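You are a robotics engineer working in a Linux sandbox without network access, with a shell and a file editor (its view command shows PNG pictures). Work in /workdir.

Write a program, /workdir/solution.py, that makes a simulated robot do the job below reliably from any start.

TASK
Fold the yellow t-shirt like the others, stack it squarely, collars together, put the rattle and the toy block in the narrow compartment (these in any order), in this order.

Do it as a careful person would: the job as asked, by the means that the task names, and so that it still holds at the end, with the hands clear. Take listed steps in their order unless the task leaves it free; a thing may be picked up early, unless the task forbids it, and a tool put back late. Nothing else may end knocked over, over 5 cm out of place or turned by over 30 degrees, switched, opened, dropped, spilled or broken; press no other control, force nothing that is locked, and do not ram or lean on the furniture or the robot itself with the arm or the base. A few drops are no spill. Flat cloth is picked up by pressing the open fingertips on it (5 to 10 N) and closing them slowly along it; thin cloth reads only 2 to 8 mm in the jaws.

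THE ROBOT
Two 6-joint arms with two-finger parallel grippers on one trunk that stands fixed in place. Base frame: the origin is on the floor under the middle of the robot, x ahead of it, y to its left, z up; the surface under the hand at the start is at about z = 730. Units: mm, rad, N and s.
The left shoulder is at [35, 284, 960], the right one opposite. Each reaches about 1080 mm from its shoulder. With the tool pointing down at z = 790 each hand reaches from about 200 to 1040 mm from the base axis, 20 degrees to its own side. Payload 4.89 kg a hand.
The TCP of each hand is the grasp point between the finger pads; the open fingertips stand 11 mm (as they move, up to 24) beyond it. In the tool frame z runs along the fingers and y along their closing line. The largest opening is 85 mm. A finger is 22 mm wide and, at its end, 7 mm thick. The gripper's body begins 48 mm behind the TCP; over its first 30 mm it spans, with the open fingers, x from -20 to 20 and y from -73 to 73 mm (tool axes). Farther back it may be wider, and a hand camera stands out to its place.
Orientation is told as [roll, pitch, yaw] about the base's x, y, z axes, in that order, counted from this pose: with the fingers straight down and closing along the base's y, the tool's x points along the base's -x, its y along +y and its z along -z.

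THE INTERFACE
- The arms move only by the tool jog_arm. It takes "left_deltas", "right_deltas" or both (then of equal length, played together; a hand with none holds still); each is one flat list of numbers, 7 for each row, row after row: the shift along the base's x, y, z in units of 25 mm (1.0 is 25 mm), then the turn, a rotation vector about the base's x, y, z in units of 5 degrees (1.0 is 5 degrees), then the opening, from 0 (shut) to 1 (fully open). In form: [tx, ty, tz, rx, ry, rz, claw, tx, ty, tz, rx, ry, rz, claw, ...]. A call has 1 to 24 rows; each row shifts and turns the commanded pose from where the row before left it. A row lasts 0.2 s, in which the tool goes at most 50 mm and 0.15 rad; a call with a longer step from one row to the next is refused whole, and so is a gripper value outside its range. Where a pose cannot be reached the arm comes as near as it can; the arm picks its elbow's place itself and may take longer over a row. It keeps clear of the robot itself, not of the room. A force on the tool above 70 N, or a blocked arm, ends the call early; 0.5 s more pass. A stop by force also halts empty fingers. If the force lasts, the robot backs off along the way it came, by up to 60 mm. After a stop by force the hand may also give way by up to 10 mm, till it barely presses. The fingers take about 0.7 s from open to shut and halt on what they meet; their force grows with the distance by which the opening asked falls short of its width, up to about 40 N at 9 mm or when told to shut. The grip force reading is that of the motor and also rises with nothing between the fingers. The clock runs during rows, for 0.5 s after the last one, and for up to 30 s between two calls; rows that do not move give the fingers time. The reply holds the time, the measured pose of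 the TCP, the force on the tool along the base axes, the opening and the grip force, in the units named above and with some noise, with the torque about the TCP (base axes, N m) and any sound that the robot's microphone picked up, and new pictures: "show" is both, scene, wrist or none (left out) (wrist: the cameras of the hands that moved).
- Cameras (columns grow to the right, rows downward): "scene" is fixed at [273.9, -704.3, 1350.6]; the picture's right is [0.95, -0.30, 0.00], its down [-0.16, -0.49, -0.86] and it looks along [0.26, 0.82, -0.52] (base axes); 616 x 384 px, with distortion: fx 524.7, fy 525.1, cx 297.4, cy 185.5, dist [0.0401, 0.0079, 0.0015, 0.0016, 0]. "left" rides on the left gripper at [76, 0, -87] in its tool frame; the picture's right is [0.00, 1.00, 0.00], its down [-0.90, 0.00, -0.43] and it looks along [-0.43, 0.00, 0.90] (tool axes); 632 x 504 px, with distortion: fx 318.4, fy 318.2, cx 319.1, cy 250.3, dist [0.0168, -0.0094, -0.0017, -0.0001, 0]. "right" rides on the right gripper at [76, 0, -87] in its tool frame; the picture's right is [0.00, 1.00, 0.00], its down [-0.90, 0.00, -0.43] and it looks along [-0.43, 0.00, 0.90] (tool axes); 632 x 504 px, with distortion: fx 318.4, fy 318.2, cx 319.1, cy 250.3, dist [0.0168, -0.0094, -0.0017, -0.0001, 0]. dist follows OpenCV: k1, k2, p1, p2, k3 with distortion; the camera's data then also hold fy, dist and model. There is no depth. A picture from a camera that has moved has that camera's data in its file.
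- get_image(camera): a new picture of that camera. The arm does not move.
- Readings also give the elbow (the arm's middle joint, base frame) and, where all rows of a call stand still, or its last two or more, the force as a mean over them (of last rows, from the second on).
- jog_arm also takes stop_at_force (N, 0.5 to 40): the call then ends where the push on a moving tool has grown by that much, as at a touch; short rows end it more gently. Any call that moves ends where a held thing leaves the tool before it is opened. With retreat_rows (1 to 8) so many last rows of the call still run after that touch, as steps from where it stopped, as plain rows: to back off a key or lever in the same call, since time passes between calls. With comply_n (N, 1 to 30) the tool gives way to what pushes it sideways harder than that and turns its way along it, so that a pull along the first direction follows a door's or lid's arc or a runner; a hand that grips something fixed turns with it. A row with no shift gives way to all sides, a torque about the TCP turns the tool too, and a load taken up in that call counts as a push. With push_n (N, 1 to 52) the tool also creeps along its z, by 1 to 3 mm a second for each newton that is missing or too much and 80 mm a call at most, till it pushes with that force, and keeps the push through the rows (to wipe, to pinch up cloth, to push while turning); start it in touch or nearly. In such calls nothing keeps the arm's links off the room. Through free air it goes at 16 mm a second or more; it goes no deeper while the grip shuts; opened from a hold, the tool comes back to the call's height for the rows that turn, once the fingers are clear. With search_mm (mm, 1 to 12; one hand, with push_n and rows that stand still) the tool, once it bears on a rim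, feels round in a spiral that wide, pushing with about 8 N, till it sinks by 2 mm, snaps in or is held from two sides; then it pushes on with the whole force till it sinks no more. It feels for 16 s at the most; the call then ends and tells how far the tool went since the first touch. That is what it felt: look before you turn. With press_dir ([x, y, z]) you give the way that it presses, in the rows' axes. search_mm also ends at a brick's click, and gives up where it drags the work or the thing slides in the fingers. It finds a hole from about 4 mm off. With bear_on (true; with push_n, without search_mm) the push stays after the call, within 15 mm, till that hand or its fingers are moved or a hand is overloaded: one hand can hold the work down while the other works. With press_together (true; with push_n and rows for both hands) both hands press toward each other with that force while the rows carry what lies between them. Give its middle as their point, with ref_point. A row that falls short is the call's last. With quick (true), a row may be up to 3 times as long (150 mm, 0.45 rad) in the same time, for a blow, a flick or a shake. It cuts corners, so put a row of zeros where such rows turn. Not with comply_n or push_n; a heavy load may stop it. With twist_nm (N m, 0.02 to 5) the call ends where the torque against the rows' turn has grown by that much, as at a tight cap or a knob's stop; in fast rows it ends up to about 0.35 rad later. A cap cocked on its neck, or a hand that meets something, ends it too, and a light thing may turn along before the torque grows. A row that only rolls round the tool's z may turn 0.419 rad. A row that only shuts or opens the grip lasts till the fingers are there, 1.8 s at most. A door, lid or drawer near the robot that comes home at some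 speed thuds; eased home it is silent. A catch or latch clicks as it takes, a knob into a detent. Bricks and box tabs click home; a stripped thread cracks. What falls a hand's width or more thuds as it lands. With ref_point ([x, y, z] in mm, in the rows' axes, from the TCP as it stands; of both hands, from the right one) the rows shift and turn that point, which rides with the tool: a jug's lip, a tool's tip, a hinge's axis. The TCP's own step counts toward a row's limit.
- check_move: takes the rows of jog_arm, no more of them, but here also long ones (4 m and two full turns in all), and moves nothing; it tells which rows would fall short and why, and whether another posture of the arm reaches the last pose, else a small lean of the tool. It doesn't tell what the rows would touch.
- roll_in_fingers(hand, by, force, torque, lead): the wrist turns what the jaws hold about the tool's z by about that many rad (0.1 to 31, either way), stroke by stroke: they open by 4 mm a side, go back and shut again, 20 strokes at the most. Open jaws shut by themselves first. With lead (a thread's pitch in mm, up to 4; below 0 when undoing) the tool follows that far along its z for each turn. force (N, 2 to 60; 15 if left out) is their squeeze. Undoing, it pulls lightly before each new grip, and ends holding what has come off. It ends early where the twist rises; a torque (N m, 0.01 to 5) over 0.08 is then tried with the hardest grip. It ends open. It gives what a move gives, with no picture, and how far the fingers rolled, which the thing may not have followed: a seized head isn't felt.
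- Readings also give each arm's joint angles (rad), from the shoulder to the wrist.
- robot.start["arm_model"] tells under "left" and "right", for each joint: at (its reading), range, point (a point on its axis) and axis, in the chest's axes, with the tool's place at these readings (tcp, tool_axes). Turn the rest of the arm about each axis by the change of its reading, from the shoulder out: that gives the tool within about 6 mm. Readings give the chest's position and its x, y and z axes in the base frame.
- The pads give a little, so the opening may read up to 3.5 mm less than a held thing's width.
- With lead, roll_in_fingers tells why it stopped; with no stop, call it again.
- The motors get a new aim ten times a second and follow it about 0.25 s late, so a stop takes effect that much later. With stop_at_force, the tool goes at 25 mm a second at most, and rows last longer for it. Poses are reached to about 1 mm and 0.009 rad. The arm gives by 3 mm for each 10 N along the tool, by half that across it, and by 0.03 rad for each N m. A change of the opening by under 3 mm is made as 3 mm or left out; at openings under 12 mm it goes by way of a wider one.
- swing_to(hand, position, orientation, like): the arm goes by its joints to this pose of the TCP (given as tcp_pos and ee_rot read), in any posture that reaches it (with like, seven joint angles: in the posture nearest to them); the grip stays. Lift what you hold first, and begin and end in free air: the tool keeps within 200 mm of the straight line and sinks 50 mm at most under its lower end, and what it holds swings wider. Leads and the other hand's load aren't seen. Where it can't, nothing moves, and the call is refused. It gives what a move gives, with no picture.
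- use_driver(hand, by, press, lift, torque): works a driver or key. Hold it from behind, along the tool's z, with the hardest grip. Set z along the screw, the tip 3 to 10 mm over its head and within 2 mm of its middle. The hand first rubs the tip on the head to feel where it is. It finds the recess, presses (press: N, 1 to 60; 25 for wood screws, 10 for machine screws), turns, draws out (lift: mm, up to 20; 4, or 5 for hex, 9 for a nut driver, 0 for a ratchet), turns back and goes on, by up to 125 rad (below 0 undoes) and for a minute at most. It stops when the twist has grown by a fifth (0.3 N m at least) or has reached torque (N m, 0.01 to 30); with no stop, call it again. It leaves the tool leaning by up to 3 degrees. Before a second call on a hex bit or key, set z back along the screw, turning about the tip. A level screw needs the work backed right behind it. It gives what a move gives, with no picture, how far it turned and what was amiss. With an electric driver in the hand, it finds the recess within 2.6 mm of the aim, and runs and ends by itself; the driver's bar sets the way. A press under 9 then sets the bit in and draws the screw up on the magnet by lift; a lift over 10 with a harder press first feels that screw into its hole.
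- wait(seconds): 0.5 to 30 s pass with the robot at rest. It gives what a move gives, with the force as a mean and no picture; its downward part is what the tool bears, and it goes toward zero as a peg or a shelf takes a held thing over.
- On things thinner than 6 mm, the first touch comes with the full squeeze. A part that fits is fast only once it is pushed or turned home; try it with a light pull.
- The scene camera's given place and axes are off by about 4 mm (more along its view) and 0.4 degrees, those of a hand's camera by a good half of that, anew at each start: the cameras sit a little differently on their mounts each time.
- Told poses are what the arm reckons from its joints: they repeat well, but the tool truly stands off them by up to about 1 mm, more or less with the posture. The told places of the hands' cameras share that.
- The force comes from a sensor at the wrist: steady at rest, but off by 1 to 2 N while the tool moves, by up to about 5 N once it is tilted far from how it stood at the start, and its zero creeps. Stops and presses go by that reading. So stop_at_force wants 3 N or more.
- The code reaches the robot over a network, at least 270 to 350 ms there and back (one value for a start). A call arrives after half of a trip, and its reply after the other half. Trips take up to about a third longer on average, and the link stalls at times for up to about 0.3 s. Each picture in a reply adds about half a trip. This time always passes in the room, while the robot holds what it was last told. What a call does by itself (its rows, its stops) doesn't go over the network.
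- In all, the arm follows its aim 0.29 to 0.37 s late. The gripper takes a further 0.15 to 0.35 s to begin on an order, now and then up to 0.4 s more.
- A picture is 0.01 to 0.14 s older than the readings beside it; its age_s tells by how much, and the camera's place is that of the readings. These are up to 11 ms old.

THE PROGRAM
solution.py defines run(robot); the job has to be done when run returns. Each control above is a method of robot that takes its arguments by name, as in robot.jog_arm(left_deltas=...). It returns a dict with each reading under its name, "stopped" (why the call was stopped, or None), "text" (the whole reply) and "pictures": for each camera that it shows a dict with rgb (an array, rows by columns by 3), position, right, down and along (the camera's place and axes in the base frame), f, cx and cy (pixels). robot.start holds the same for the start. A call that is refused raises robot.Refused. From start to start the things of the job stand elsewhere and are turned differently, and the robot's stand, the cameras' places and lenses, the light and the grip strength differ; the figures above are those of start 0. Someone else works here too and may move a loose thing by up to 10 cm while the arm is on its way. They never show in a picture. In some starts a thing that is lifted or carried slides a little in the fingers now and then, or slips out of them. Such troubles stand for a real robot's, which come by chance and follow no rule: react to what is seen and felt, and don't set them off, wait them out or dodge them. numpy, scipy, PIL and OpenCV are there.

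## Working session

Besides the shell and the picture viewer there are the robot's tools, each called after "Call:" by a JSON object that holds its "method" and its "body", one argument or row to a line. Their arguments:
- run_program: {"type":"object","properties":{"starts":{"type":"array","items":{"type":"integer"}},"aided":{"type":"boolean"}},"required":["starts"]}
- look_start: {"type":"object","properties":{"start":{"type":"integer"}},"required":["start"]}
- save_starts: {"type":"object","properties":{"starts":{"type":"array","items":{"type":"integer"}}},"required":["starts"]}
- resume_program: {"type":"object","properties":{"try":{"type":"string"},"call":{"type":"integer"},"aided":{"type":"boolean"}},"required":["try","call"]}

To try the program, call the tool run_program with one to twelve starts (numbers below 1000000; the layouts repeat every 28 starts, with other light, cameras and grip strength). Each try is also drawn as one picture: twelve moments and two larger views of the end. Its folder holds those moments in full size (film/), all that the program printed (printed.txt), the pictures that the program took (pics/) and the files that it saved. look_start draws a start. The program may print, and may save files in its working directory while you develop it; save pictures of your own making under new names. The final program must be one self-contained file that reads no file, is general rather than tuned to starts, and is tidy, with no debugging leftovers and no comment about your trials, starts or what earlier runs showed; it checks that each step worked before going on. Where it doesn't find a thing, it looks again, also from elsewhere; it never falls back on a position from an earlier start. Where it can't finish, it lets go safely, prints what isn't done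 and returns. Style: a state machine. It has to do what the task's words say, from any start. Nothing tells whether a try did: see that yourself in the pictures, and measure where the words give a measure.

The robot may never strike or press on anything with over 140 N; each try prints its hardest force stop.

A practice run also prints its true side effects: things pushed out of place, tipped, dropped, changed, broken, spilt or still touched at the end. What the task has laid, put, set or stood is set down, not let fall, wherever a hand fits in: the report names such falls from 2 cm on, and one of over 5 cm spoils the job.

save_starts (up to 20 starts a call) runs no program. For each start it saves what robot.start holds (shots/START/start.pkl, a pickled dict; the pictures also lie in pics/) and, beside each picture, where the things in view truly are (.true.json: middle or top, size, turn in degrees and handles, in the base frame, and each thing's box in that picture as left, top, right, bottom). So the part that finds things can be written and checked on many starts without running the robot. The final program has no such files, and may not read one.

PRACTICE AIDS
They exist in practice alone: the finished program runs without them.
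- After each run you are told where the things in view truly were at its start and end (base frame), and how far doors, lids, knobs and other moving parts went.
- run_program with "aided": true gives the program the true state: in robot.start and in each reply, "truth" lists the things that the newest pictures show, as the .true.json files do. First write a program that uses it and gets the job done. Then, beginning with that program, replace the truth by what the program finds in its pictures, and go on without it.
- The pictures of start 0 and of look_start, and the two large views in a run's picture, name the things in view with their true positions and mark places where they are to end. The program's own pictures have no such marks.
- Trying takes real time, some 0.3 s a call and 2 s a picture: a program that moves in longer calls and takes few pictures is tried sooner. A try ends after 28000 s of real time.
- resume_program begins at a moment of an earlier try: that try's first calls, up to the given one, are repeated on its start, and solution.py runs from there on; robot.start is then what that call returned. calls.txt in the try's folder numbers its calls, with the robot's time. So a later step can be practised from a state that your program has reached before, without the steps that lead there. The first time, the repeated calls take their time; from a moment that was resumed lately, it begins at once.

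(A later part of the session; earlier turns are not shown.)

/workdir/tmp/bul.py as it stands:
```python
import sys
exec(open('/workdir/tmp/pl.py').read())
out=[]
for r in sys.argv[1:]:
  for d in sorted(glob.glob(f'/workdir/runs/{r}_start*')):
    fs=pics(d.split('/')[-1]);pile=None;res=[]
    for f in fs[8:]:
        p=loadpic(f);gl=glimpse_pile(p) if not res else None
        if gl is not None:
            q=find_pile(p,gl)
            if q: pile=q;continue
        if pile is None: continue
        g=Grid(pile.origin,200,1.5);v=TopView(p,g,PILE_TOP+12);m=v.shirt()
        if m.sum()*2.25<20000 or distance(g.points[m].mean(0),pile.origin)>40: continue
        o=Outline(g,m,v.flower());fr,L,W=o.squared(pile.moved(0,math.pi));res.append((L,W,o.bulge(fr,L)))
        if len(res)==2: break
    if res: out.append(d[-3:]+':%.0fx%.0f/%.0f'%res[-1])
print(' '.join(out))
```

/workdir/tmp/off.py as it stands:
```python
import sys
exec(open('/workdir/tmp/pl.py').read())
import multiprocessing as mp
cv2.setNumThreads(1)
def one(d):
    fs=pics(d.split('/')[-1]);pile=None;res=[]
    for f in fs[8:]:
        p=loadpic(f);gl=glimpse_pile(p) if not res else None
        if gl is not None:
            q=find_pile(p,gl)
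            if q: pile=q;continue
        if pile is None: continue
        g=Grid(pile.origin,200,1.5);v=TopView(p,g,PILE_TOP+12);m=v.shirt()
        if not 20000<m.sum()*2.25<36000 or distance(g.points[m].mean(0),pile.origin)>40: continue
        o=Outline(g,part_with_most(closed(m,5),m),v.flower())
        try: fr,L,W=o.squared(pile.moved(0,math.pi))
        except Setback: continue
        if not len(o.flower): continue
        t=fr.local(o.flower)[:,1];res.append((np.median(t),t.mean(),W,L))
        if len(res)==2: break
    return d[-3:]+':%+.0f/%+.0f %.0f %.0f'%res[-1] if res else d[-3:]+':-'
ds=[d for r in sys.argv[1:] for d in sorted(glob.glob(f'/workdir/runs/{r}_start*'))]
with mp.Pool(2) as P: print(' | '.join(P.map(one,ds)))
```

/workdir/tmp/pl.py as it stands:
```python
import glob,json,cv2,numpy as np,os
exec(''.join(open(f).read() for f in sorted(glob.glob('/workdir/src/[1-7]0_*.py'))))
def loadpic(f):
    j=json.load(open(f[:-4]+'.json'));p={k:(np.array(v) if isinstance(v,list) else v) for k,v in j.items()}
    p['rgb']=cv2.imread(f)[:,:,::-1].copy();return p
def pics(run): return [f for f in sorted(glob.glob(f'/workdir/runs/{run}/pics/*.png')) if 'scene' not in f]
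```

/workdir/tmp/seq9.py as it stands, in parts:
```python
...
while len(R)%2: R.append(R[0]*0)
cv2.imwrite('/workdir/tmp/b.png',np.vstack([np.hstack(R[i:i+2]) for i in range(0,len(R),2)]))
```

Call:
{"method": "run_program", "body": {
  "starts": [658,659,660,661,662,663,664,665,666,667,668,669]
}}

```text
start 658: the program ran to its end; ended at 460 s after 154 calls; force stops 0; side effects: none; picture: runs/064_start658/film.png
truly, at the start (base frame, mm): baby t-shirt middle [364.0, -167.0, 753.0], its own corners (two of the hem, then the upper outer ends) [[417.0, -115.0, 765.0], [407.0, -267.0, 732.0], [267.0, -175.0, 731.0], [401.0, -95.0, 757.0]], the middle of its top edge [414.0, -104.0, 732.0], 25% lying open; rattle middle [714.0, 125.0, 748.0], turned 14.0 degrees; narrow compartment top [621.0, -44.0, 735.0], turned -79.0 degrees; toy block middle [658.0, 235.0, 750.0], turned 20.0 degrees; folded baby t-shirt middle [653.0, -202.0, 765.0], turned -78.0 degrees; folded baby t-shirt middle [650.0, -194.0, 745.0], turned -81.0 degrees; gift tray middle [641.0, -152.0, 743.0], turned -79.0 degrees; square plate middle [600.0, 540.0, 738.0], turned -90.0 degrees; leaflet middle [829.0, 640.0, 863.0], turned -90.0 degrees
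truly, at the end (base frame, mm): baby t-shirt middle [647.0, -200.0, 786.0], its own corners (two of the hem, then the upper outer ends) [[694.0, -130.0, 780.0], [718.0, -241.0, 782.0], [676.0, -172.0, 791.0], [688.0, -236.0, 788.0]], the middle of its top edge [745.0, -184.0, 772.0], 32% lying open; rattle middle [664.0, -36.0, 753.0], turned 99.0 degrees; narrow compartment top [622.0, -44.0, 735.0], turned -79.0 degrees; toy block middle [556.0, -58.0, 755.0], turned 11.0 degrees; napkin middle [363.0, 548.0, 748.0], its own corners [[389.0, 569.0, 731.0], [426.0, 503.0, 769.0], [361.0, 511.0, 781.0], [346.0, 637.0, 731.0]], 15% lying open; walnut block middle [435.0, 758.0, 745.0], turned -90.0 degrees; folded baby t-shirt middle [654.0, -201.0, 765.0], turned -78.0 degrees; square plate middle [600.0, 540.0, 738.0], turned -90.0 degrees; folded baby t-shirt middle [651.0, -193.0, 745.0], turned -81.0 degrees
The job is done.

start 659: the program ran to its end; ended at 464 s after 153 calls; force stops 0; side effects: none; picture: runs/064_start659/film.png
truly, at the start (base frame, mm): baby t-shirt middle [402.0, -219.0, 753.0], its own corners (two of the hem, then the upper outer ends) [[456.0, -168.0, 765.0], [443.0, -319.0, 732.0], [305.0, -223.0, 731.0], [441.0, -147.0, 757.0]], the middle of its top edge [454.0, -157.0, 732.0], 25% lying open; rattle middle [671.0, 202.0, 748.0], turned -47.0 degrees; narrow compartment top [655.0, -78.0, 735.0], turned -87.0 degrees; toy block middle [712.0, 76.0, 750.0], turned 113.0 degrees; folded baby t-shirt middle [666.0, -239.0, 765.0], turned -86.0 degrees; folded baby t-shirt middle [664.0, -234.0, 745.0], turned -88.0 degrees; gift tray middle [660.0, -188.0, 743.0], turned -87.0 degrees; square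 plate middle [650.0, 490.0, 738.0], turned -90.0 degrees
truly, at the end (base frame, mm): baby t-shirt middle [654.0, -242.0, 787.0], its own corners (two of the hem, then the upper outer ends) [[730.0, -213.0, 784.0], [728.0, -282.0, 782.0], [676.0, -202.0, 789.0], [677.0, -285.0, 787.0]], the middle of its top edge [743.0, -226.0, 778.0], 27% lying open; rattle middle [703.0, -82.0, 753.0], turned 93.0 degrees; narrow compartment top [656.0, -81.0, 735.0], turned -87.0 degrees; toy block middle [588.0, -89.0, 755.0], turned 93.0 degrees; napkin middle [413.0, 498.0, 748.0], its own corners [[439.0, 519.0, 731.0], [476.0, 453.0, 769.0], [411.0, 461.0, 781.0], [396.0, 587.0, 731.0]], 15% lying open; folded baby t-shirt middle [668.0, -242.0, 765.0], turned -85.0 degrees; folded baby t-shirt middle [666.0, -237.0, 745.0], turned -88.0 degrees
The job is done.

start 660: the program ran to its end; ended at 525 s after 188 calls; force stops 0; side effects: none; picture: runs/064_start660/film.png
truly, at the start (base frame, mm): baby t-shirt middle [323.0, -119.0, 753.0], its own corners (two of the hem, then the upper outer ends) [[378.0, -69.0, 765.0], [361.0, -220.0, 732.0], [225.0, -121.0, 731.0], [363.0, -48.0, 757.0]], the middle of its top edge [376.0, -58.0, 732.0], 26% lying open; rattle middle [626.0, 160.0, 748.0], turned -4.0 degrees; narrow compartment top [621.0, -19.0, 735.0], turned -98.0 degrees; toy block middle [581.0, 311.0, 750.0], turned -66.0 degrees; folded baby t-shirt middle [601.0, -180.0, 765.0], turned -97.0 degrees; folded baby t-shirt middle [598.0, -182.0, 745.0], turned -99.0 degrees; gift tray middle [606.0, -128.0, 743.0], turned -98.0 degrees; square plate middle [550.0, 590.0, 738.0], turned -90.0 degrees
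truly, at the end (base frame, mm): baby t-shirt middle [591.0, -176.0, 787.0], its own corners (two of the hem, then the upper outer ends) [[673.0, -153.0, 784.0], [667.0, -218.0, 787.0], [616.0, -133.0, 789.0], [610.0, -226.0, 785.0]], the middle of its top edge [677.0, -187.0, 782.0], 26% lying open; rattle middle [662.0, -25.0, 753.0], turned 82.0 degrees; narrow compartment top [622.0, -18.0, 735.0], turned -97.0 degrees; toy block middle [554.0, -13.0, 755.0], turned -97.0 degrees; napkin middle [313.0, 598.0, 748.0], its own corners [[339.0, 619.0, 731.0], [376.0, 553.0, 769.0], [311.0, 561.0, 781.0], [296.0, 687.0, 731.0]], 15% lying open; boxwood sprig middle [543.0, 740.0, 798.0], turned -90.0 degrees; billy button flower middle [490.0, 773.0, 769.0], turned -90.0 degrees; pink spray rose middle [545.0, 803.0, 801.0], turned -90.0 degrees; walnut block middle [385.0, 808.0, 745.0], turned -90.0 degrees; stem vase middle [490.0, 838.0, 770.0], turned -90.0 degrees; table number middle [545.0, 868.0, 788.0], turned -90.0 degrees; stem rack middle [515.0, 808.0, 745.0], turned -90.0 degrees; square plate middle [550.0, 590.0, 738.0], turned -90.0 degrees; folded baby t-shirt middle [604.0, -178.0, 765.0], turned -96.0 degrees; folded baby t-shirt middle [601.0, -180.0, 745.0], turned -98.0 degrees
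Setback in PUT_TOYS: the toy block was missed.
The job is done.

start 661: the program ran to its end; ended at 461 s after 158 calls; force stops 0; side effects: none; picture: runs/064_start661/film.png
truly, at the start (base frame, mm): baby t-shirt middle [316.0, -68.0, 753.0], its own corners (two of the hem, then the upper outer ends) [[365.0, -13.0, 765.0], [365.0, -164.0, 732.0], [219.0, -82.0, 731.0], [348.0, 7.0, 757.0]], the middle of its top edge [362.0, -2.0, 732.0], 25% lying open; rattle middle [690.0, 245.0, 748.0], turned -8.0 degrees; narrow compartment top [647.0, -20.0, 735.0], turned -111.0 degrees; toy block middle [679.0, 383.0, 750.0], turned 26.0 degrees; folded baby t-shirt middle [593.0, -172.0, 765.0], turned -109.0 degrees; folded baby t-shirt middle [590.0, -174.0, 745.0], turned -112.0 degrees; square plate middle [550.0, 590.0, 738.0], turned -90.0 degrees; gift tray middle [608.0, -123.0, 743.0], turned -111.0 degrees; leaflet middle [779.0, 690.0, 863.0], turned -90.0 degrees; boxwood sprig middle [543.0, 740.0, 798.0], turned -90.0 degrees
truly, at the end (base frame, mm): baby t-shirt middle [592.0, -165.0, 786.0], its own corners (two of the hem, then the upper outer ends) [[668.0, -163.0, 779.0], [621.0, -234.0, 784.0], [634.0, -149.0, 792.0], [603.0, -220.0, 785.0]], the middle of its top edge [679.0, -200.0, 773.0], 29% lying open; rattle middle [694.0, -30.0, 753.0], turned 67.0 degrees; narrow compartment top [647.0, -16.0, 735.0], turned -110.0 degrees; toy block middle [583.0, 11.0, 755.0], turned -21.0 degrees; square plate middle [550.0, 590.0, 738.0], turned -90.0 degrees; folded baby t-shirt middle [594.0, -168.0, 765.0], turned -109.0 degrees; folded baby t-shirt middle [591.0, -170.0, 745.0], turned -112.0 degrees
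The job is done.

start 662: the program ran to its end; ended at 406 s after 138 calls; force stops 0; side effects: none; picture: runs/064_start662/film.png
truly, at the start (base frame, mm): baby t-shirt middle [491.0, -214.0, 753.0], its own corners (two of the hem, then the upper outer ends) [[542.0, -160.0, 765.0], [538.0, -312.0, 732.0], [394.0, -225.0, 731.0], [525.0, -140.0, 757.0]], the middle of its top edge [539.0, -149.0, 732.0], 25% lying open; rattle middle [861.0, 56.0, 748.0], turned 16.0 degrees; narrow compartment top [749.0, -190.0, 735.0], turned -94.0 degrees; toy block middle [836.0, 171.0, 750.0], turned 3.0 degrees; square plate middle [700.0, 440.0, 738.0], turned -90.0 degrees; napkin middle [463.0, 448.0, 748.0], its own corners [[488.0, 469.0, 731.0], [526.0, 403.0, 769.0], [461.0, 411.0, 781.0], [446.0, 537.0, 731.0]], 15% lying open; folded baby t-shirt middle [741.0, -351.0, 765.0], turned -92.0 degrees; folded baby t-shirt middle [738.0, -351.0, 745.0], turned -95.0 degrees; boxwood sprig middle [693.0, 591.0, 798.0], turned -90.0 degrees; gift tray middle [742.0, -300.0, 743.0], turned -94.0 degrees
truly, at the end (base frame, mm): baby t-shirt middle [739.0, -355.0, 788.0], its own corners (two of the hem, then the upper outer ends) [[804.0, -337.0, 783.0], [796.0, -399.0, 780.0], [769.0, -315.0, 792.0], [764.0, -395.0, 791.0]], the middle of its top edge [832.0, -364.0, 775.0], 28% lying open; rattle middle [804.0, -200.0, 753.0], turned -95.0 degrees; narrow compartment top [749.0, -190.0, 735.0], turned -94.0 degrees; toy block middle [683.0, -190.0, 755.0], turned -4.0 degrees; napkin middle [463.0, 448.0, 748.0], its own corners [[488.0, 469.0, 731.0], [526.0, 403.0, 769.0], [461.0, 411.0, 781.0], [446.0, 537.0, 731.0]], 15%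 lying open; folded baby t-shirt middle [741.0, -351.0, 765.0], turned -92.0 degrees; folded baby t-shirt middle [738.0, -351.0, 745.0], turned -95.0 degrees
The job is done.

start 663: the program ran to its end; ended at 641 s after 244 calls; force stops 0; side effects: none; picture: runs/064_start663/film.png
truly, at the start (base frame, mm): baby t-shirt middle [620.0, -177.0, 753.0], its own corners (two of the hem, then the upper outer ends) [[683.0, -139.0, 765.0], [638.0, -284.0, 732.0], [524.0, -161.0, 731.0], [673.0, -115.0, 757.0]], the middle of its top edge [684.0, -128.0, 732.0], 25% lying open; rattle middle [866.0, 21.0, 748.0], turned 0.0 degrees; narrow compartment top [894.0, -198.0, 735.0], turned -79.0 degrees; toy block middle [1074.0, 181.0, 750.0], turned 163.0 degrees
truly, at the end (base frame, mm): baby t-shirt middle [921.0, -371.0, 787.0], its own corners (two of the hem, then the upper outer ends) [[975.0, -328.0, 783.0], [990.0, -419.0, 779.0], [943.0, -324.0, 792.0], [950.0, -404.0, 785.0]], the middle of its top edge [1015.0, -346.0, 771.0], 29% lying open; rattle middle [940.0, -202.0, 748.0], turned 98.0 degrees; narrow compartment top [892.0, -205.0, 735.0], turned -80.0 degrees; toy block middle [826.0, -221.0, 755.0], turned 100.0 degrees
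Setback in PUT_TOYS: a move was stopped: stopped in row 4 (right hand): the held thing left the tool; the commanded pose is now the measured one.
The job is done.

start 664: the program ran to its end; ended at 471 s after 165 calls; force stops 0; side effects: none; picture: runs/064_start664/film.png
truly, at the start (base frame, mm): baby t-shirt middle [313.0, -121.0, 753.0], its own corners (two of the hem, then the upper outer ends) [[352.0, -58.0, 765.0], [379.0, -207.0, 732.0], [221.0, -152.0, 731.0], [331.0, -42.0, 757.0]], the middle of its top edge [347.0, -48.0, 732.0], 25% lying open; rattle middle [703.0, 19.0, 748.0], turned 0.0 degrees; narrow compartment top [547.0, -100.0, 735.0], turned -89.0 degrees; toy block middle [807.0, 0.0, 750.0], turned 165.0 degrees; folded baby t-shirt middle [553.0, -261.0, 765.0], turned -88.0 degrees; folded baby t-shirt middle [549.0, -258.0, 745.0], turned -90.0 degrees; gift tray middle [549.0, -210.0, 743.0], turned -89.0 degrees; square plate middle [550.0, 490.0, 738.0], turned -90.0 degrees
truly, at the end (base frame, mm): baby t-shirt middle [552.0, -265.0, 786.0], its own corners (two of the hem, then the upper outer ends) [[621.0, -230.0, 781.0], [622.0, -332.0, 782.0], [589.0, -228.0, 790.0], [592.0, -295.0, 781.0]], the middle of its top edge [641.0, -270.0, 777.0], 29% lying open; rattle middle [598.0, -102.0, 753.0], turned 91.0 degrees; narrow compartment top [548.0, -102.0, 735.0], turned -89.0 degrees; toy block middle [484.0, -106.0, 755.0], turned 91.0 degrees; billy button flower middle [489.0, 673.0, 769.0], turned -90.0 degrees; boxwood sprig middle [543.0, 641.0, 798.0], turned -90.0 degrees; walnut block middle [385.0, 708.0, 745.0], turned -90.0 degrees; stem vase middle [490.0, 738.0, 770.0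], turned -90.0 degrees; folded baby t-shirt middle [555.0, -262.0, 765.0], turned -87.0 degrees; napkin middle [313.0, 498.0, 748.0], its own corners [[338.0, 519.0, 731.0], [376.0, 453.0, 769.0], [311.0, 461.0, 781.0], [296.0, 587.0, 731.0]], 15% lying open; stem rack middle [515.0, 708.0, 745.0], turned -90.0 degrees; folded baby t-shirt middle [552.0, -259.0, 745.0], turned -90.0 degrees; gift tray middle [551.0, -212.0, 743.0], turned -89.0 degrees; square plate middle [550.0, 490.0, 738.0], turned -90.0 degrees
The job is done.

start 665: the program ran to its end; ended at 557 s after 201 calls; force stops 0; side effects: none; picture: runs/064_start665/film.png
truly, at the start (base frame, mm): baby t-shirt middle [517.0, -337.0, 753.0], its own corners (two of the hem, then the upper outer ends) [[565.0, -281.0, 765.0], [568.0, -433.0, 732.0], [420.0, -352.0, 731.0], [548.0, -262.0, 757.0]], the middle of its top edge [562.0, -270.0, 732.0], 25% lying open; rattle middle [804.0, 63.0, 748.0], turned -26.0 degrees; narrow compartment top [758.0, -215.0, 735.0], turned -77.0 degrees; toy block middle [940.0, 147.0, 750.0], turned 131.0 degrees; tealight holder middle [470.0, 650.0, 741.0], turned -90.0 degrees; walnut block middle [585.0, 608.0, 745.0], turned -90.0 degrees; napkin middle [513.0, 398.0, 748.0], its own corners [[538.0, 419.0, 731.0], [576.0, 353.0, 769.0], [511.0, 361.0, 781.0], [496.0, 487.0, 731.0]], 15% lying open; folded baby t-shirt middle [798.0, -371.0, 765.0], turned -76.0 degrees; billy button flower middle [689.0, 573.0, 769.0], turned -90.0 degrees; gift tray middle [783.0, -322.0, 743.0], turned -77.0 degrees; pink spray rose middle [745.0, 603.0, 801.0], turned -90.0 degrees; folded baby t-shirt middle [794.0, -363.0, 745.0],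 turned -78.0 degrees; boxwood sprig middle [743.0, 541.0, 798.0], turned -90.0 degrees; stem vase middle [690.0, 638.0, 770.0], turned -90.0 degrees
truly, at the end (base frame, mm): baby t-shirt middle [794.0, -377.0, 788.0], its own corners (two of the hem, then the upper outer ends) [[838.0, -344.0, 779.0], [881.0, -417.0, 777.0], [820.0, -333.0, 796.0], [835.0, -409.0, 788.0]], the middle of its top edge [881.0, -353.0, 777.0], 28% lying open; rattle middle [807.0, -208.0, 753.0], turned -78.0 degrees; narrow compartment top [759.0, -217.0, 735.0], turned -76.0 degrees; toy block middle [695.0, -234.0, 755.0], turned 105.0 degrees; tealight holder middle [470.0, 650.0, 741.0], turned -90.0 degrees; walnut block middle [585.0, 608.0, 745.0], turned -90.0 degrees
Setback in PUT_TOYS: the toy block was missed.
The job is done.

start 666: the program ran to its end; ended at 422 s after 147 calls; force stops 0; side effects: none; picture: runs/064_start666/film.png
truly, at the start (base frame, mm): baby t-shirt middle [340.0, -156.0, 753.0], its own corners (two of the hem, then the upper outer ends) [[390.0, -102.0, 765.0], [388.0, -253.0, 732.0], [243.0, -168.0, 731.0], [373.0, -82.0, 757.0]], the middle of its top edge [387.0, -91.0, 732.0], 25% lying open; rattle middle [573.0, 106.0, 748.0], turned -14.0 degrees; narrow compartment top [558.0, -56.0, 735.0], turned -92.0 degrees; toy block middle [803.0, 82.0, 750.0], turned -178.0 degrees; folded baby t-shirt middle [555.0, -217.0, 765.0], turned -91.0 degrees; folded baby t-shirt middle [551.0, -216.0, 745.0], turned -93.0 degrees; gift tray middle [554.0, -166.0, 743.0], turned -92.0 degrees
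truly, at the end (base frame, mm): baby t-shirt middle [550.0, -218.0, 787.0], its own corners (two of the hem, then the upper outer ends) [[613.0, -174.0, 782.0], [617.0, -289.0, 777.0], [572.0, -180.0, 789.0], [585.0, -253.0, 783.0]], the middle of its top edge [642.0, -213.0, 776.0], 31% lying open; rattle middle [601.0, -57.0, 753.0], turned 87.0 degrees; narrow compartment top [558.0, -56.0, 735.0], turned -92.0 degrees; toy block middle [491.0, -52.0, 755.0], turned 88.0 degrees; folded baby t-shirt middle [555.0, -217.0, 765.0], turned -91.0 degrees; folded baby t-shirt middle [551.0, -216.0, 745.0], turned -93.0 degrees; square plate middle [550.0, 590.0, 738.0], turned -90.0 degrees; gift tray middle [554.0, -166.0, 743.0], turned -92.0 degrees
The job is done.

start 667: the program ran to its end; ended at 468 s after 156 calls; force stops 0; side effects: none; picture: runs/064_start667/film.png
truly, at the start (base frame, mm): baby t-shirt middle [526.0, -37.0, 753.0], its own corners (two of the hem, then the upper outer ends) [[571.0, 22.0, 765.0], [583.0, -129.0, 732.0], [431.0, -58.0, 731.0], [552.0, 40.0, 757.0]], the middle of its top edge [567.0, 33.0, 732.0], 25% lying open; rattle middle [912.0, 212.0, 748.0], turned 27.0 degrees; narrow compartment top [827.0, -11.0, 735.0], turned -92.0 degrees; toy block middle [824.0, 414.0, 750.0], turned 41.0 degrees; folded baby t-shirt middle [824.0, -172.0, 765.0], turned -91.0 degrees; folded baby t-shirt middle [820.0, -171.0, 745.0], turned -93.0 degrees; gift tray middle [823.0, -121.0, 743.0], turned -92.0 degrees; napkin middle [513.0, 598.0, 748.0], its own corners [[539.0, 619.0, 731.0], [576.0, 553.0, 769.0], [511.0, 561.0, 781.0], [496.0, 687.0, 731.0]], 15% lying open; square plate middle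 [750.0, 590.0, 738.0], turned -90.0 degrees
truly, at the end (base frame, mm): baby t-shirt middle [818.0, -171.0, 788.0], its own corners (two of the hem, then the upper outer ends) [[880.0, -157.0, 785.0], [881.0, -183.0, 787.0], [846.0, -138.0, 791.0], [824.0, -187.0, 783.0]], the middle of its top edge [913.0, -180.0, 776.0], 28% lying open; rattle middle [877.0, -13.0, 753.0], turned -91.0 degrees; narrow compartment top [825.0, -8.0, 735.0], turned -91.0 degrees; toy block middle [757.0, -11.0, 755.0], turned 0.0 degrees; napkin middle [513.0, 598.0, 748.0], its own corners [[539.0, 619.0, 731.0], [576.0, 553.0, 769.0], [511.0, 561.0, 781.0], [496.0, 687.0, 731.0]], 15% lying open; tealight holder middle [470.0, 850.0, 741.0], turned -90.0 degrees; walnut block middle [585.0, 808.0, 745.0], turned -90.0 degrees
The job is done.

start 668: the program ran to its end; ended at 398 s after 140 calls; force stops 0; side effects: none; picture: runs/064_start668/film.png
truly, at the start (base frame, mm): baby t-shirt middle [405.0, -134.0, 753.0], its own corners (two of the hem, then the upper outer ends) [[458.0, -83.0, 765.0], [448.0, -234.0, 732.0], [308.0, -141.0, 731.0], [442.0, -62.0, 757.0]], the middle of its top edge [456.0, -72.0, 732.0], 25% lying open; rattle middle [908.0, -41.0, 748.0], turned -11.0 degrees; narrow compartment top [659.0, -76.0, 735.0], turned -88.0 degrees; toy block middle [914.0, 68.0, 750.0], turned 15.0 degrees; folded baby t-shirt middle [666.0, -238.0, 765.0], turned -87.0 degrees; folded baby t-shirt middle [663.0, -234.0, 745.0], turned -90.0 degrees; gift tray middle [662.0, -186.0, 743.0], turned -88.0 degrees; napkin middle [413.0, 498.0, 748.0], its own corners [[438.0, 519.0, 731.0], [476.0, 453.0, 769.0], [411.0, 461.0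, 781.0], [396.0, 587.0, 731.0]], 15% lying open
truly, at the end (base frame, mm): baby t-shirt middle [660.0, -235.0, 787.0], its own corners (two of the hem, then the upper outer ends) [[727.0, -192.0, 780.0], [717.0, -295.0, 783.0], [690.0, -200.0, 790.0], [687.0, -265.0, 787.0]], the middle of its top edge [752.0, -234.0, 777.0], 29% lying open; rattle middle [698.0, -76.0, 753.0], turned 91.0 degrees; narrow compartment top [659.0, -76.0, 735.0], turned -88.0 degrees; toy block middle [588.0, -78.0, 755.0], turned 2.0 degrees; folded baby t-shirt middle [666.0, -238.0, 765.0], turned -87.0 degrees; folded baby t-shirt middle [663.0, -234.0, 745.0], turned -90.0 degrees
The job is done.

start 669: the program ran to its end; ended at 462 s after 157 calls; force stops 0; side effects: none; picture: runs/064_start669/film.png
truly, at the start (base frame, mm): baby t-shirt middle [508.0, -112.0, 753.0], its own corners (two of the hem, then the upper outer ends) [[550.0, -51.0, 765.0], [568.0, -202.0, 732.0], [414.0, -136.0, 731.0], [531.0, -34.0, 757.0]], the middle of its top edge [546.0, -41.0, 732.0], 25% lying open; rattle middle [891.0, 237.0, 748.0], turned -4.0 degrees; narrow compartment top [779.0, 10.0, 735.0], turned -88.0 degrees; toy block middle [791.0, 188.0, 750.0], turned -10.0 degrees; folded baby t-shirt middle [788.0, -151.0, 765.0], turned -87.0 degrees; folded baby t-shirt middle [785.0, -147.0, 745.0], turned -89.0 degrees; gift tray middle [783.0, -100.0, 743.0], turned -88.0 degrees; napkin middle [513.0, 598.0, 748.0], its own corners [[539.0, 619.0, 731.0], [576.0, 553.0, 769.0], [511.0, 561.0, 781.0], [496.0, 687.0, 731.0]], 15% lying open
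truly, at the end (base frame, mm): baby t-shirt middle [787.0, -149.0, 786.0], its own corners (two of the hem, then the upper outer ends) [[855.0, -124.0, 783.0], [861.0, -174.0, 781.0], [819.0, -101.0, 794.0], [831.0, -183.0, 785.0]], the middle of its top edge [877.0, -145.0, 776.0], 28% lying open; rattle middle [828.0, 12.0, 753.0], turned 92.0 degrees; narrow compartment top [779.0, 9.0, 735.0], turned -87.0 degrees; toy block middle [716.0, 7.0, 755.0], turned -87.0 degrees; napkin middle [513.0, 598.0, 748.0], its own corners [[539.0, 619.0, 731.0], [576.0, 553.0, 769.0], [511.0, 561.0, 781.0], [496.0, 687.0, 731.0]], 15% lying open; tealight holder middle [470.0, 850.0, 741.0], turned -90.0 degrees; walnut block middle [585.0, 808.0, 745.0], turned -90.0 degrees
The job is done.
```

```bash
cd /workdir && python3 tmp/fin.py 064 658:654,-201,-78 659:668,-242,-85 660:604,-178,-96 661:594,-168,-109 662:741,-351,-92 663:925,-363,-79 664:555,-262,-87 665:800,-373,-75 666:555,-217,-91 667:824,-169,-90 668:666,-238,-87 669:789,-152,-86; python3 tmp/bul.py 064; python3 tmp/off.py 064
```

```text
658 edges fold +7 collar +14 right +7 left +12  size 199 x 182
659 edges fold +8 collar -3 right +1 left +4  size 184 x 168
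660 edges fold +8 collar -7 right -1 left +6  size 179 x 168
661 edges fold +1 collar +13 right +0 left +6  size 192 x 170
662 edges fold -5 collar +10 right +4 left -10  size 183 x 157
663 edges fold +11 collar -0 right +17 left -13  size 189 x 167
664 edges fold -2 collar +16 right +16 left +4  size 191 x 183
665 edges fold +4 collar +5 right +9 left -4  size 187 x 167
666 edges fold +3 collar +7 right +11 left +7  size 189 x 181
667 edges fold +1 collar +7 right -0 left -4  size 186 x 159
668 edges fold +4 collar +6 right +2 left +7  size 189 x 173
669 edges fold +0 collar +6 right -9 left +10  size 184 x 164
658:201x178/12 659:185x159/5 660:178x156/3 661:190x162/3 662:182x157/4 663:186x160/3 664:187x171/4 665:187x164/6 666:190x179/10 667:185x153/1 668:187x165/4 669:183x160/8
658:+5/+6 178 201 | 659:-1/+1 159 185 | 660:+13/+13 156 178 | 661:-4/-3 162 190 | 662:+6/+6 157 182 | 663:+0/-2 160 186 | 664:+6/+7 171 187 | 665:+2/+3 164 187 | 666:+2/+3 179 190 | 667:+5/+1 153 185 | 668:+2/+3 165 187 | 669:+17/+16 160 183
```

View /workdir/tmp/a.png

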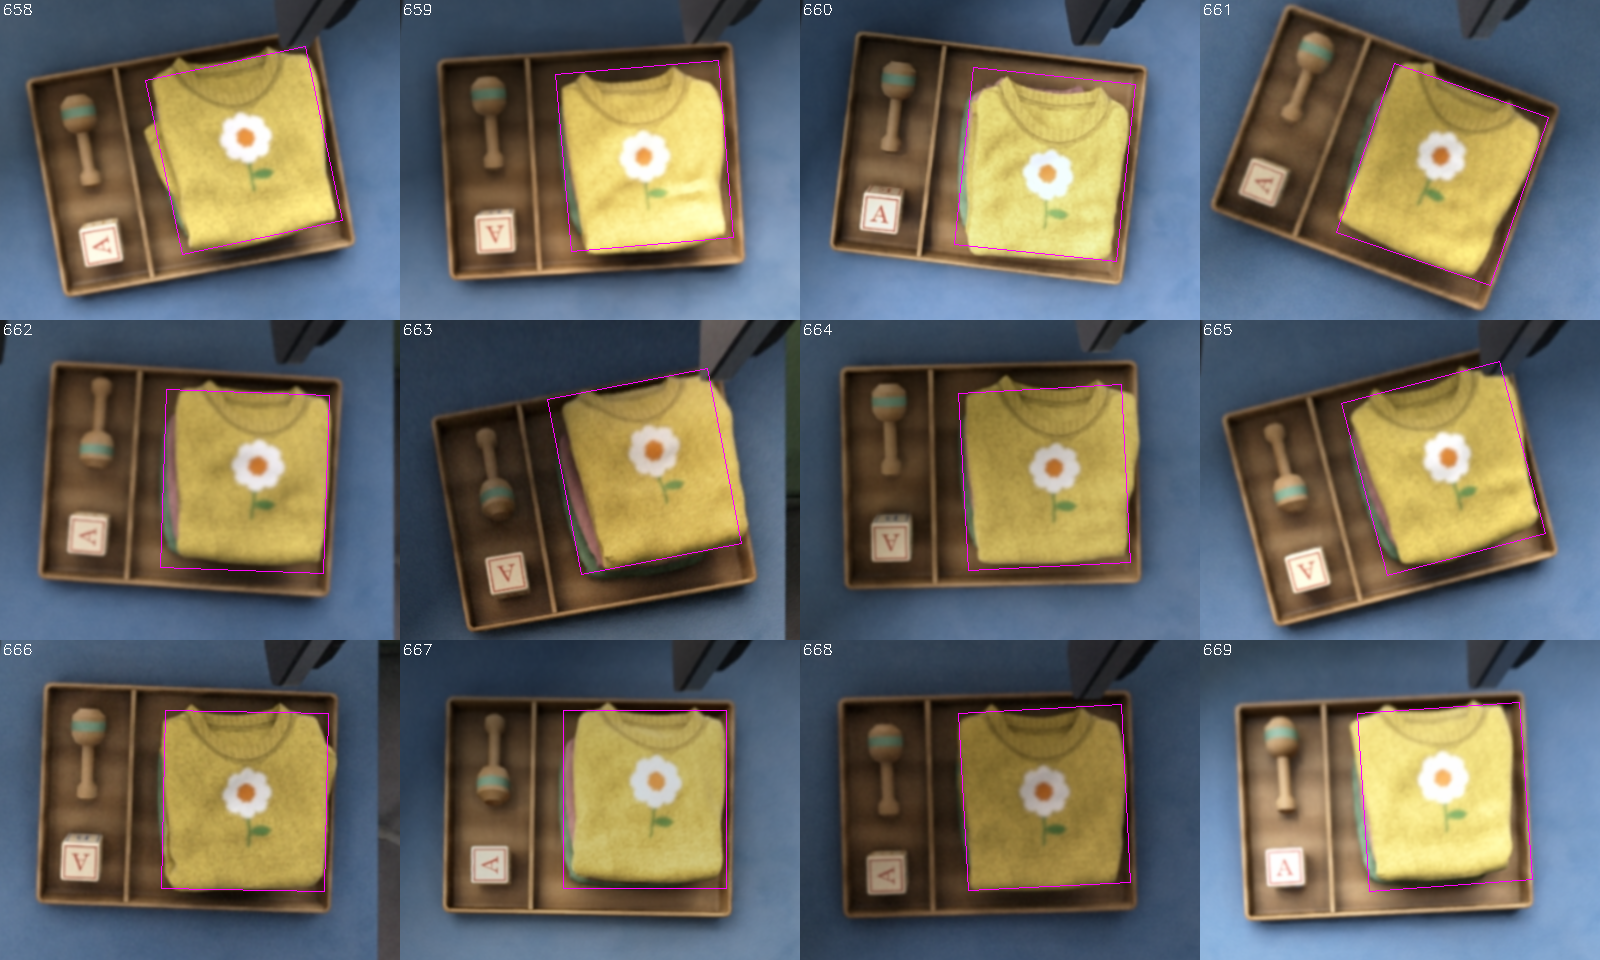

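View /workdir/runs/064_start663/film.png

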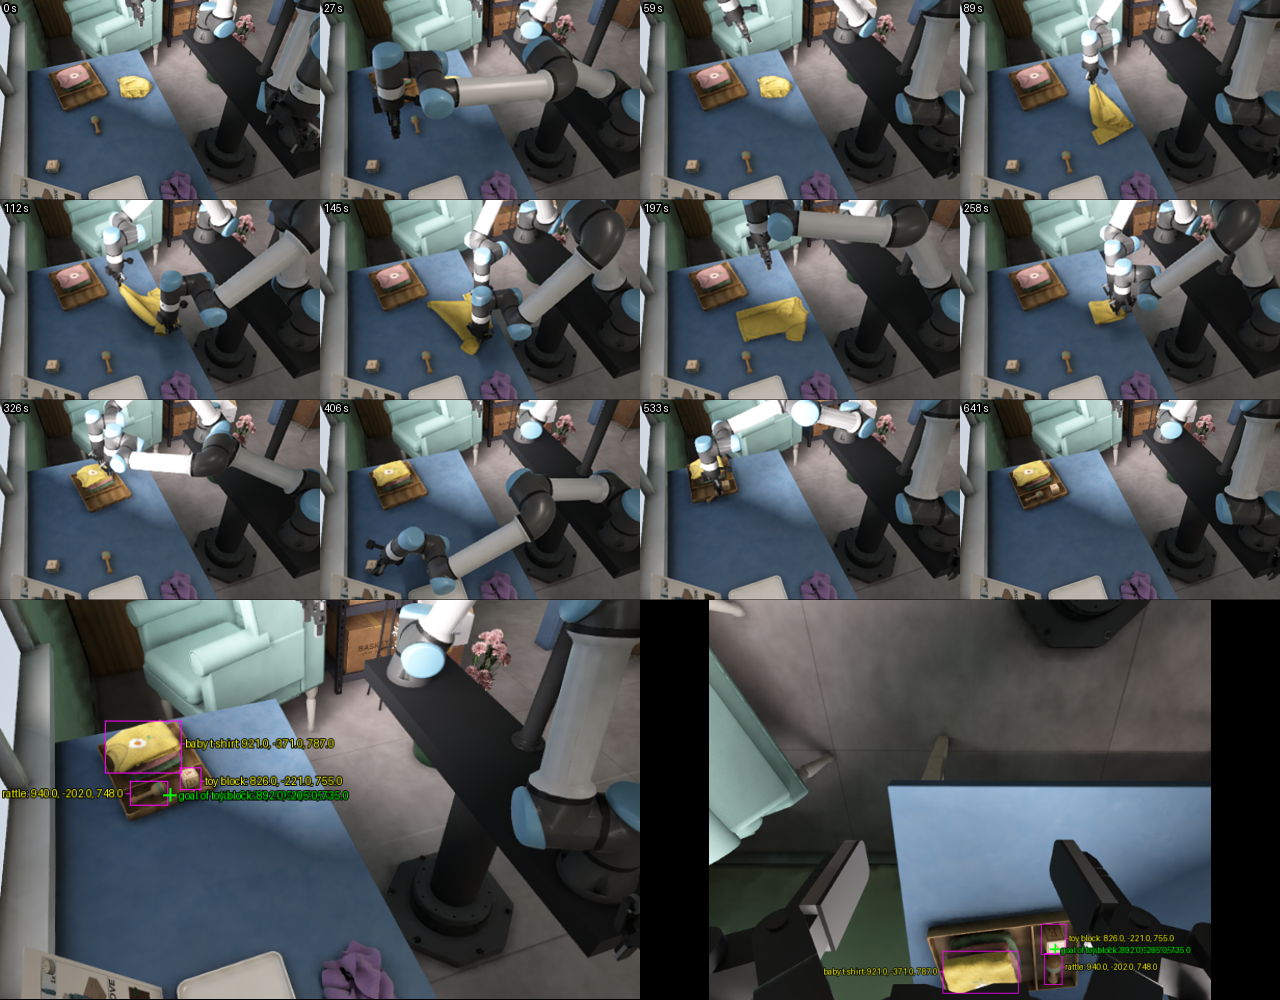

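```bash
cd /workdir && cmp solution.py bak/final_0010.py && echo "solution.py = the build just run"; grep -n -i "left the tool\|stopped" runs/064_start663/calls.txt | cut -c1-200 | head; sed -n 1,3p runs/064_start663/calls.txt | cut -c1-200; python3 - <<'E'
exec(open('/workdir/tmp/pl.py').read())
ims=[]
for f in pics('064_start663')[-16:]:
    im=cv2.resize(cv2.imread(f),(316,252));cv2.putText(im,f.split('/')[-1][:-4],(2,14),0,0.5,(255,255,255),1);ims.append(im)
cv2.imwrite('/workdir/tmp/b.png',np.vstack([np.hstack(ims[i:i+4]) for i in range(0,16,4)]))
E
```

```text
solution.py = the build just run
1 2.0 s jog_arm
2 4.1 s jog_arm
3 6.0 s jog_arm
```

View /workdir/tmp/b.png

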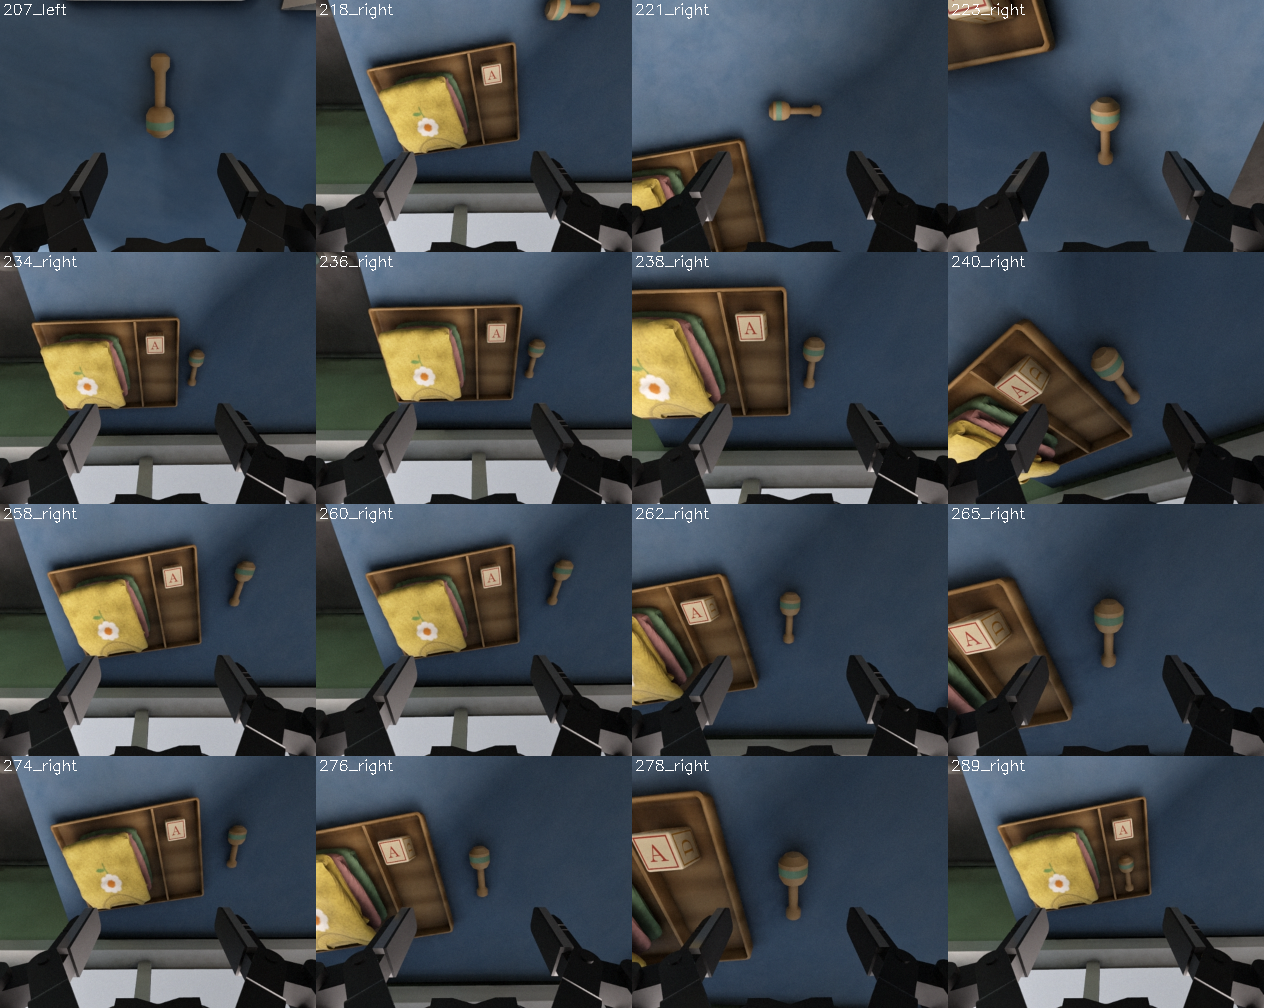

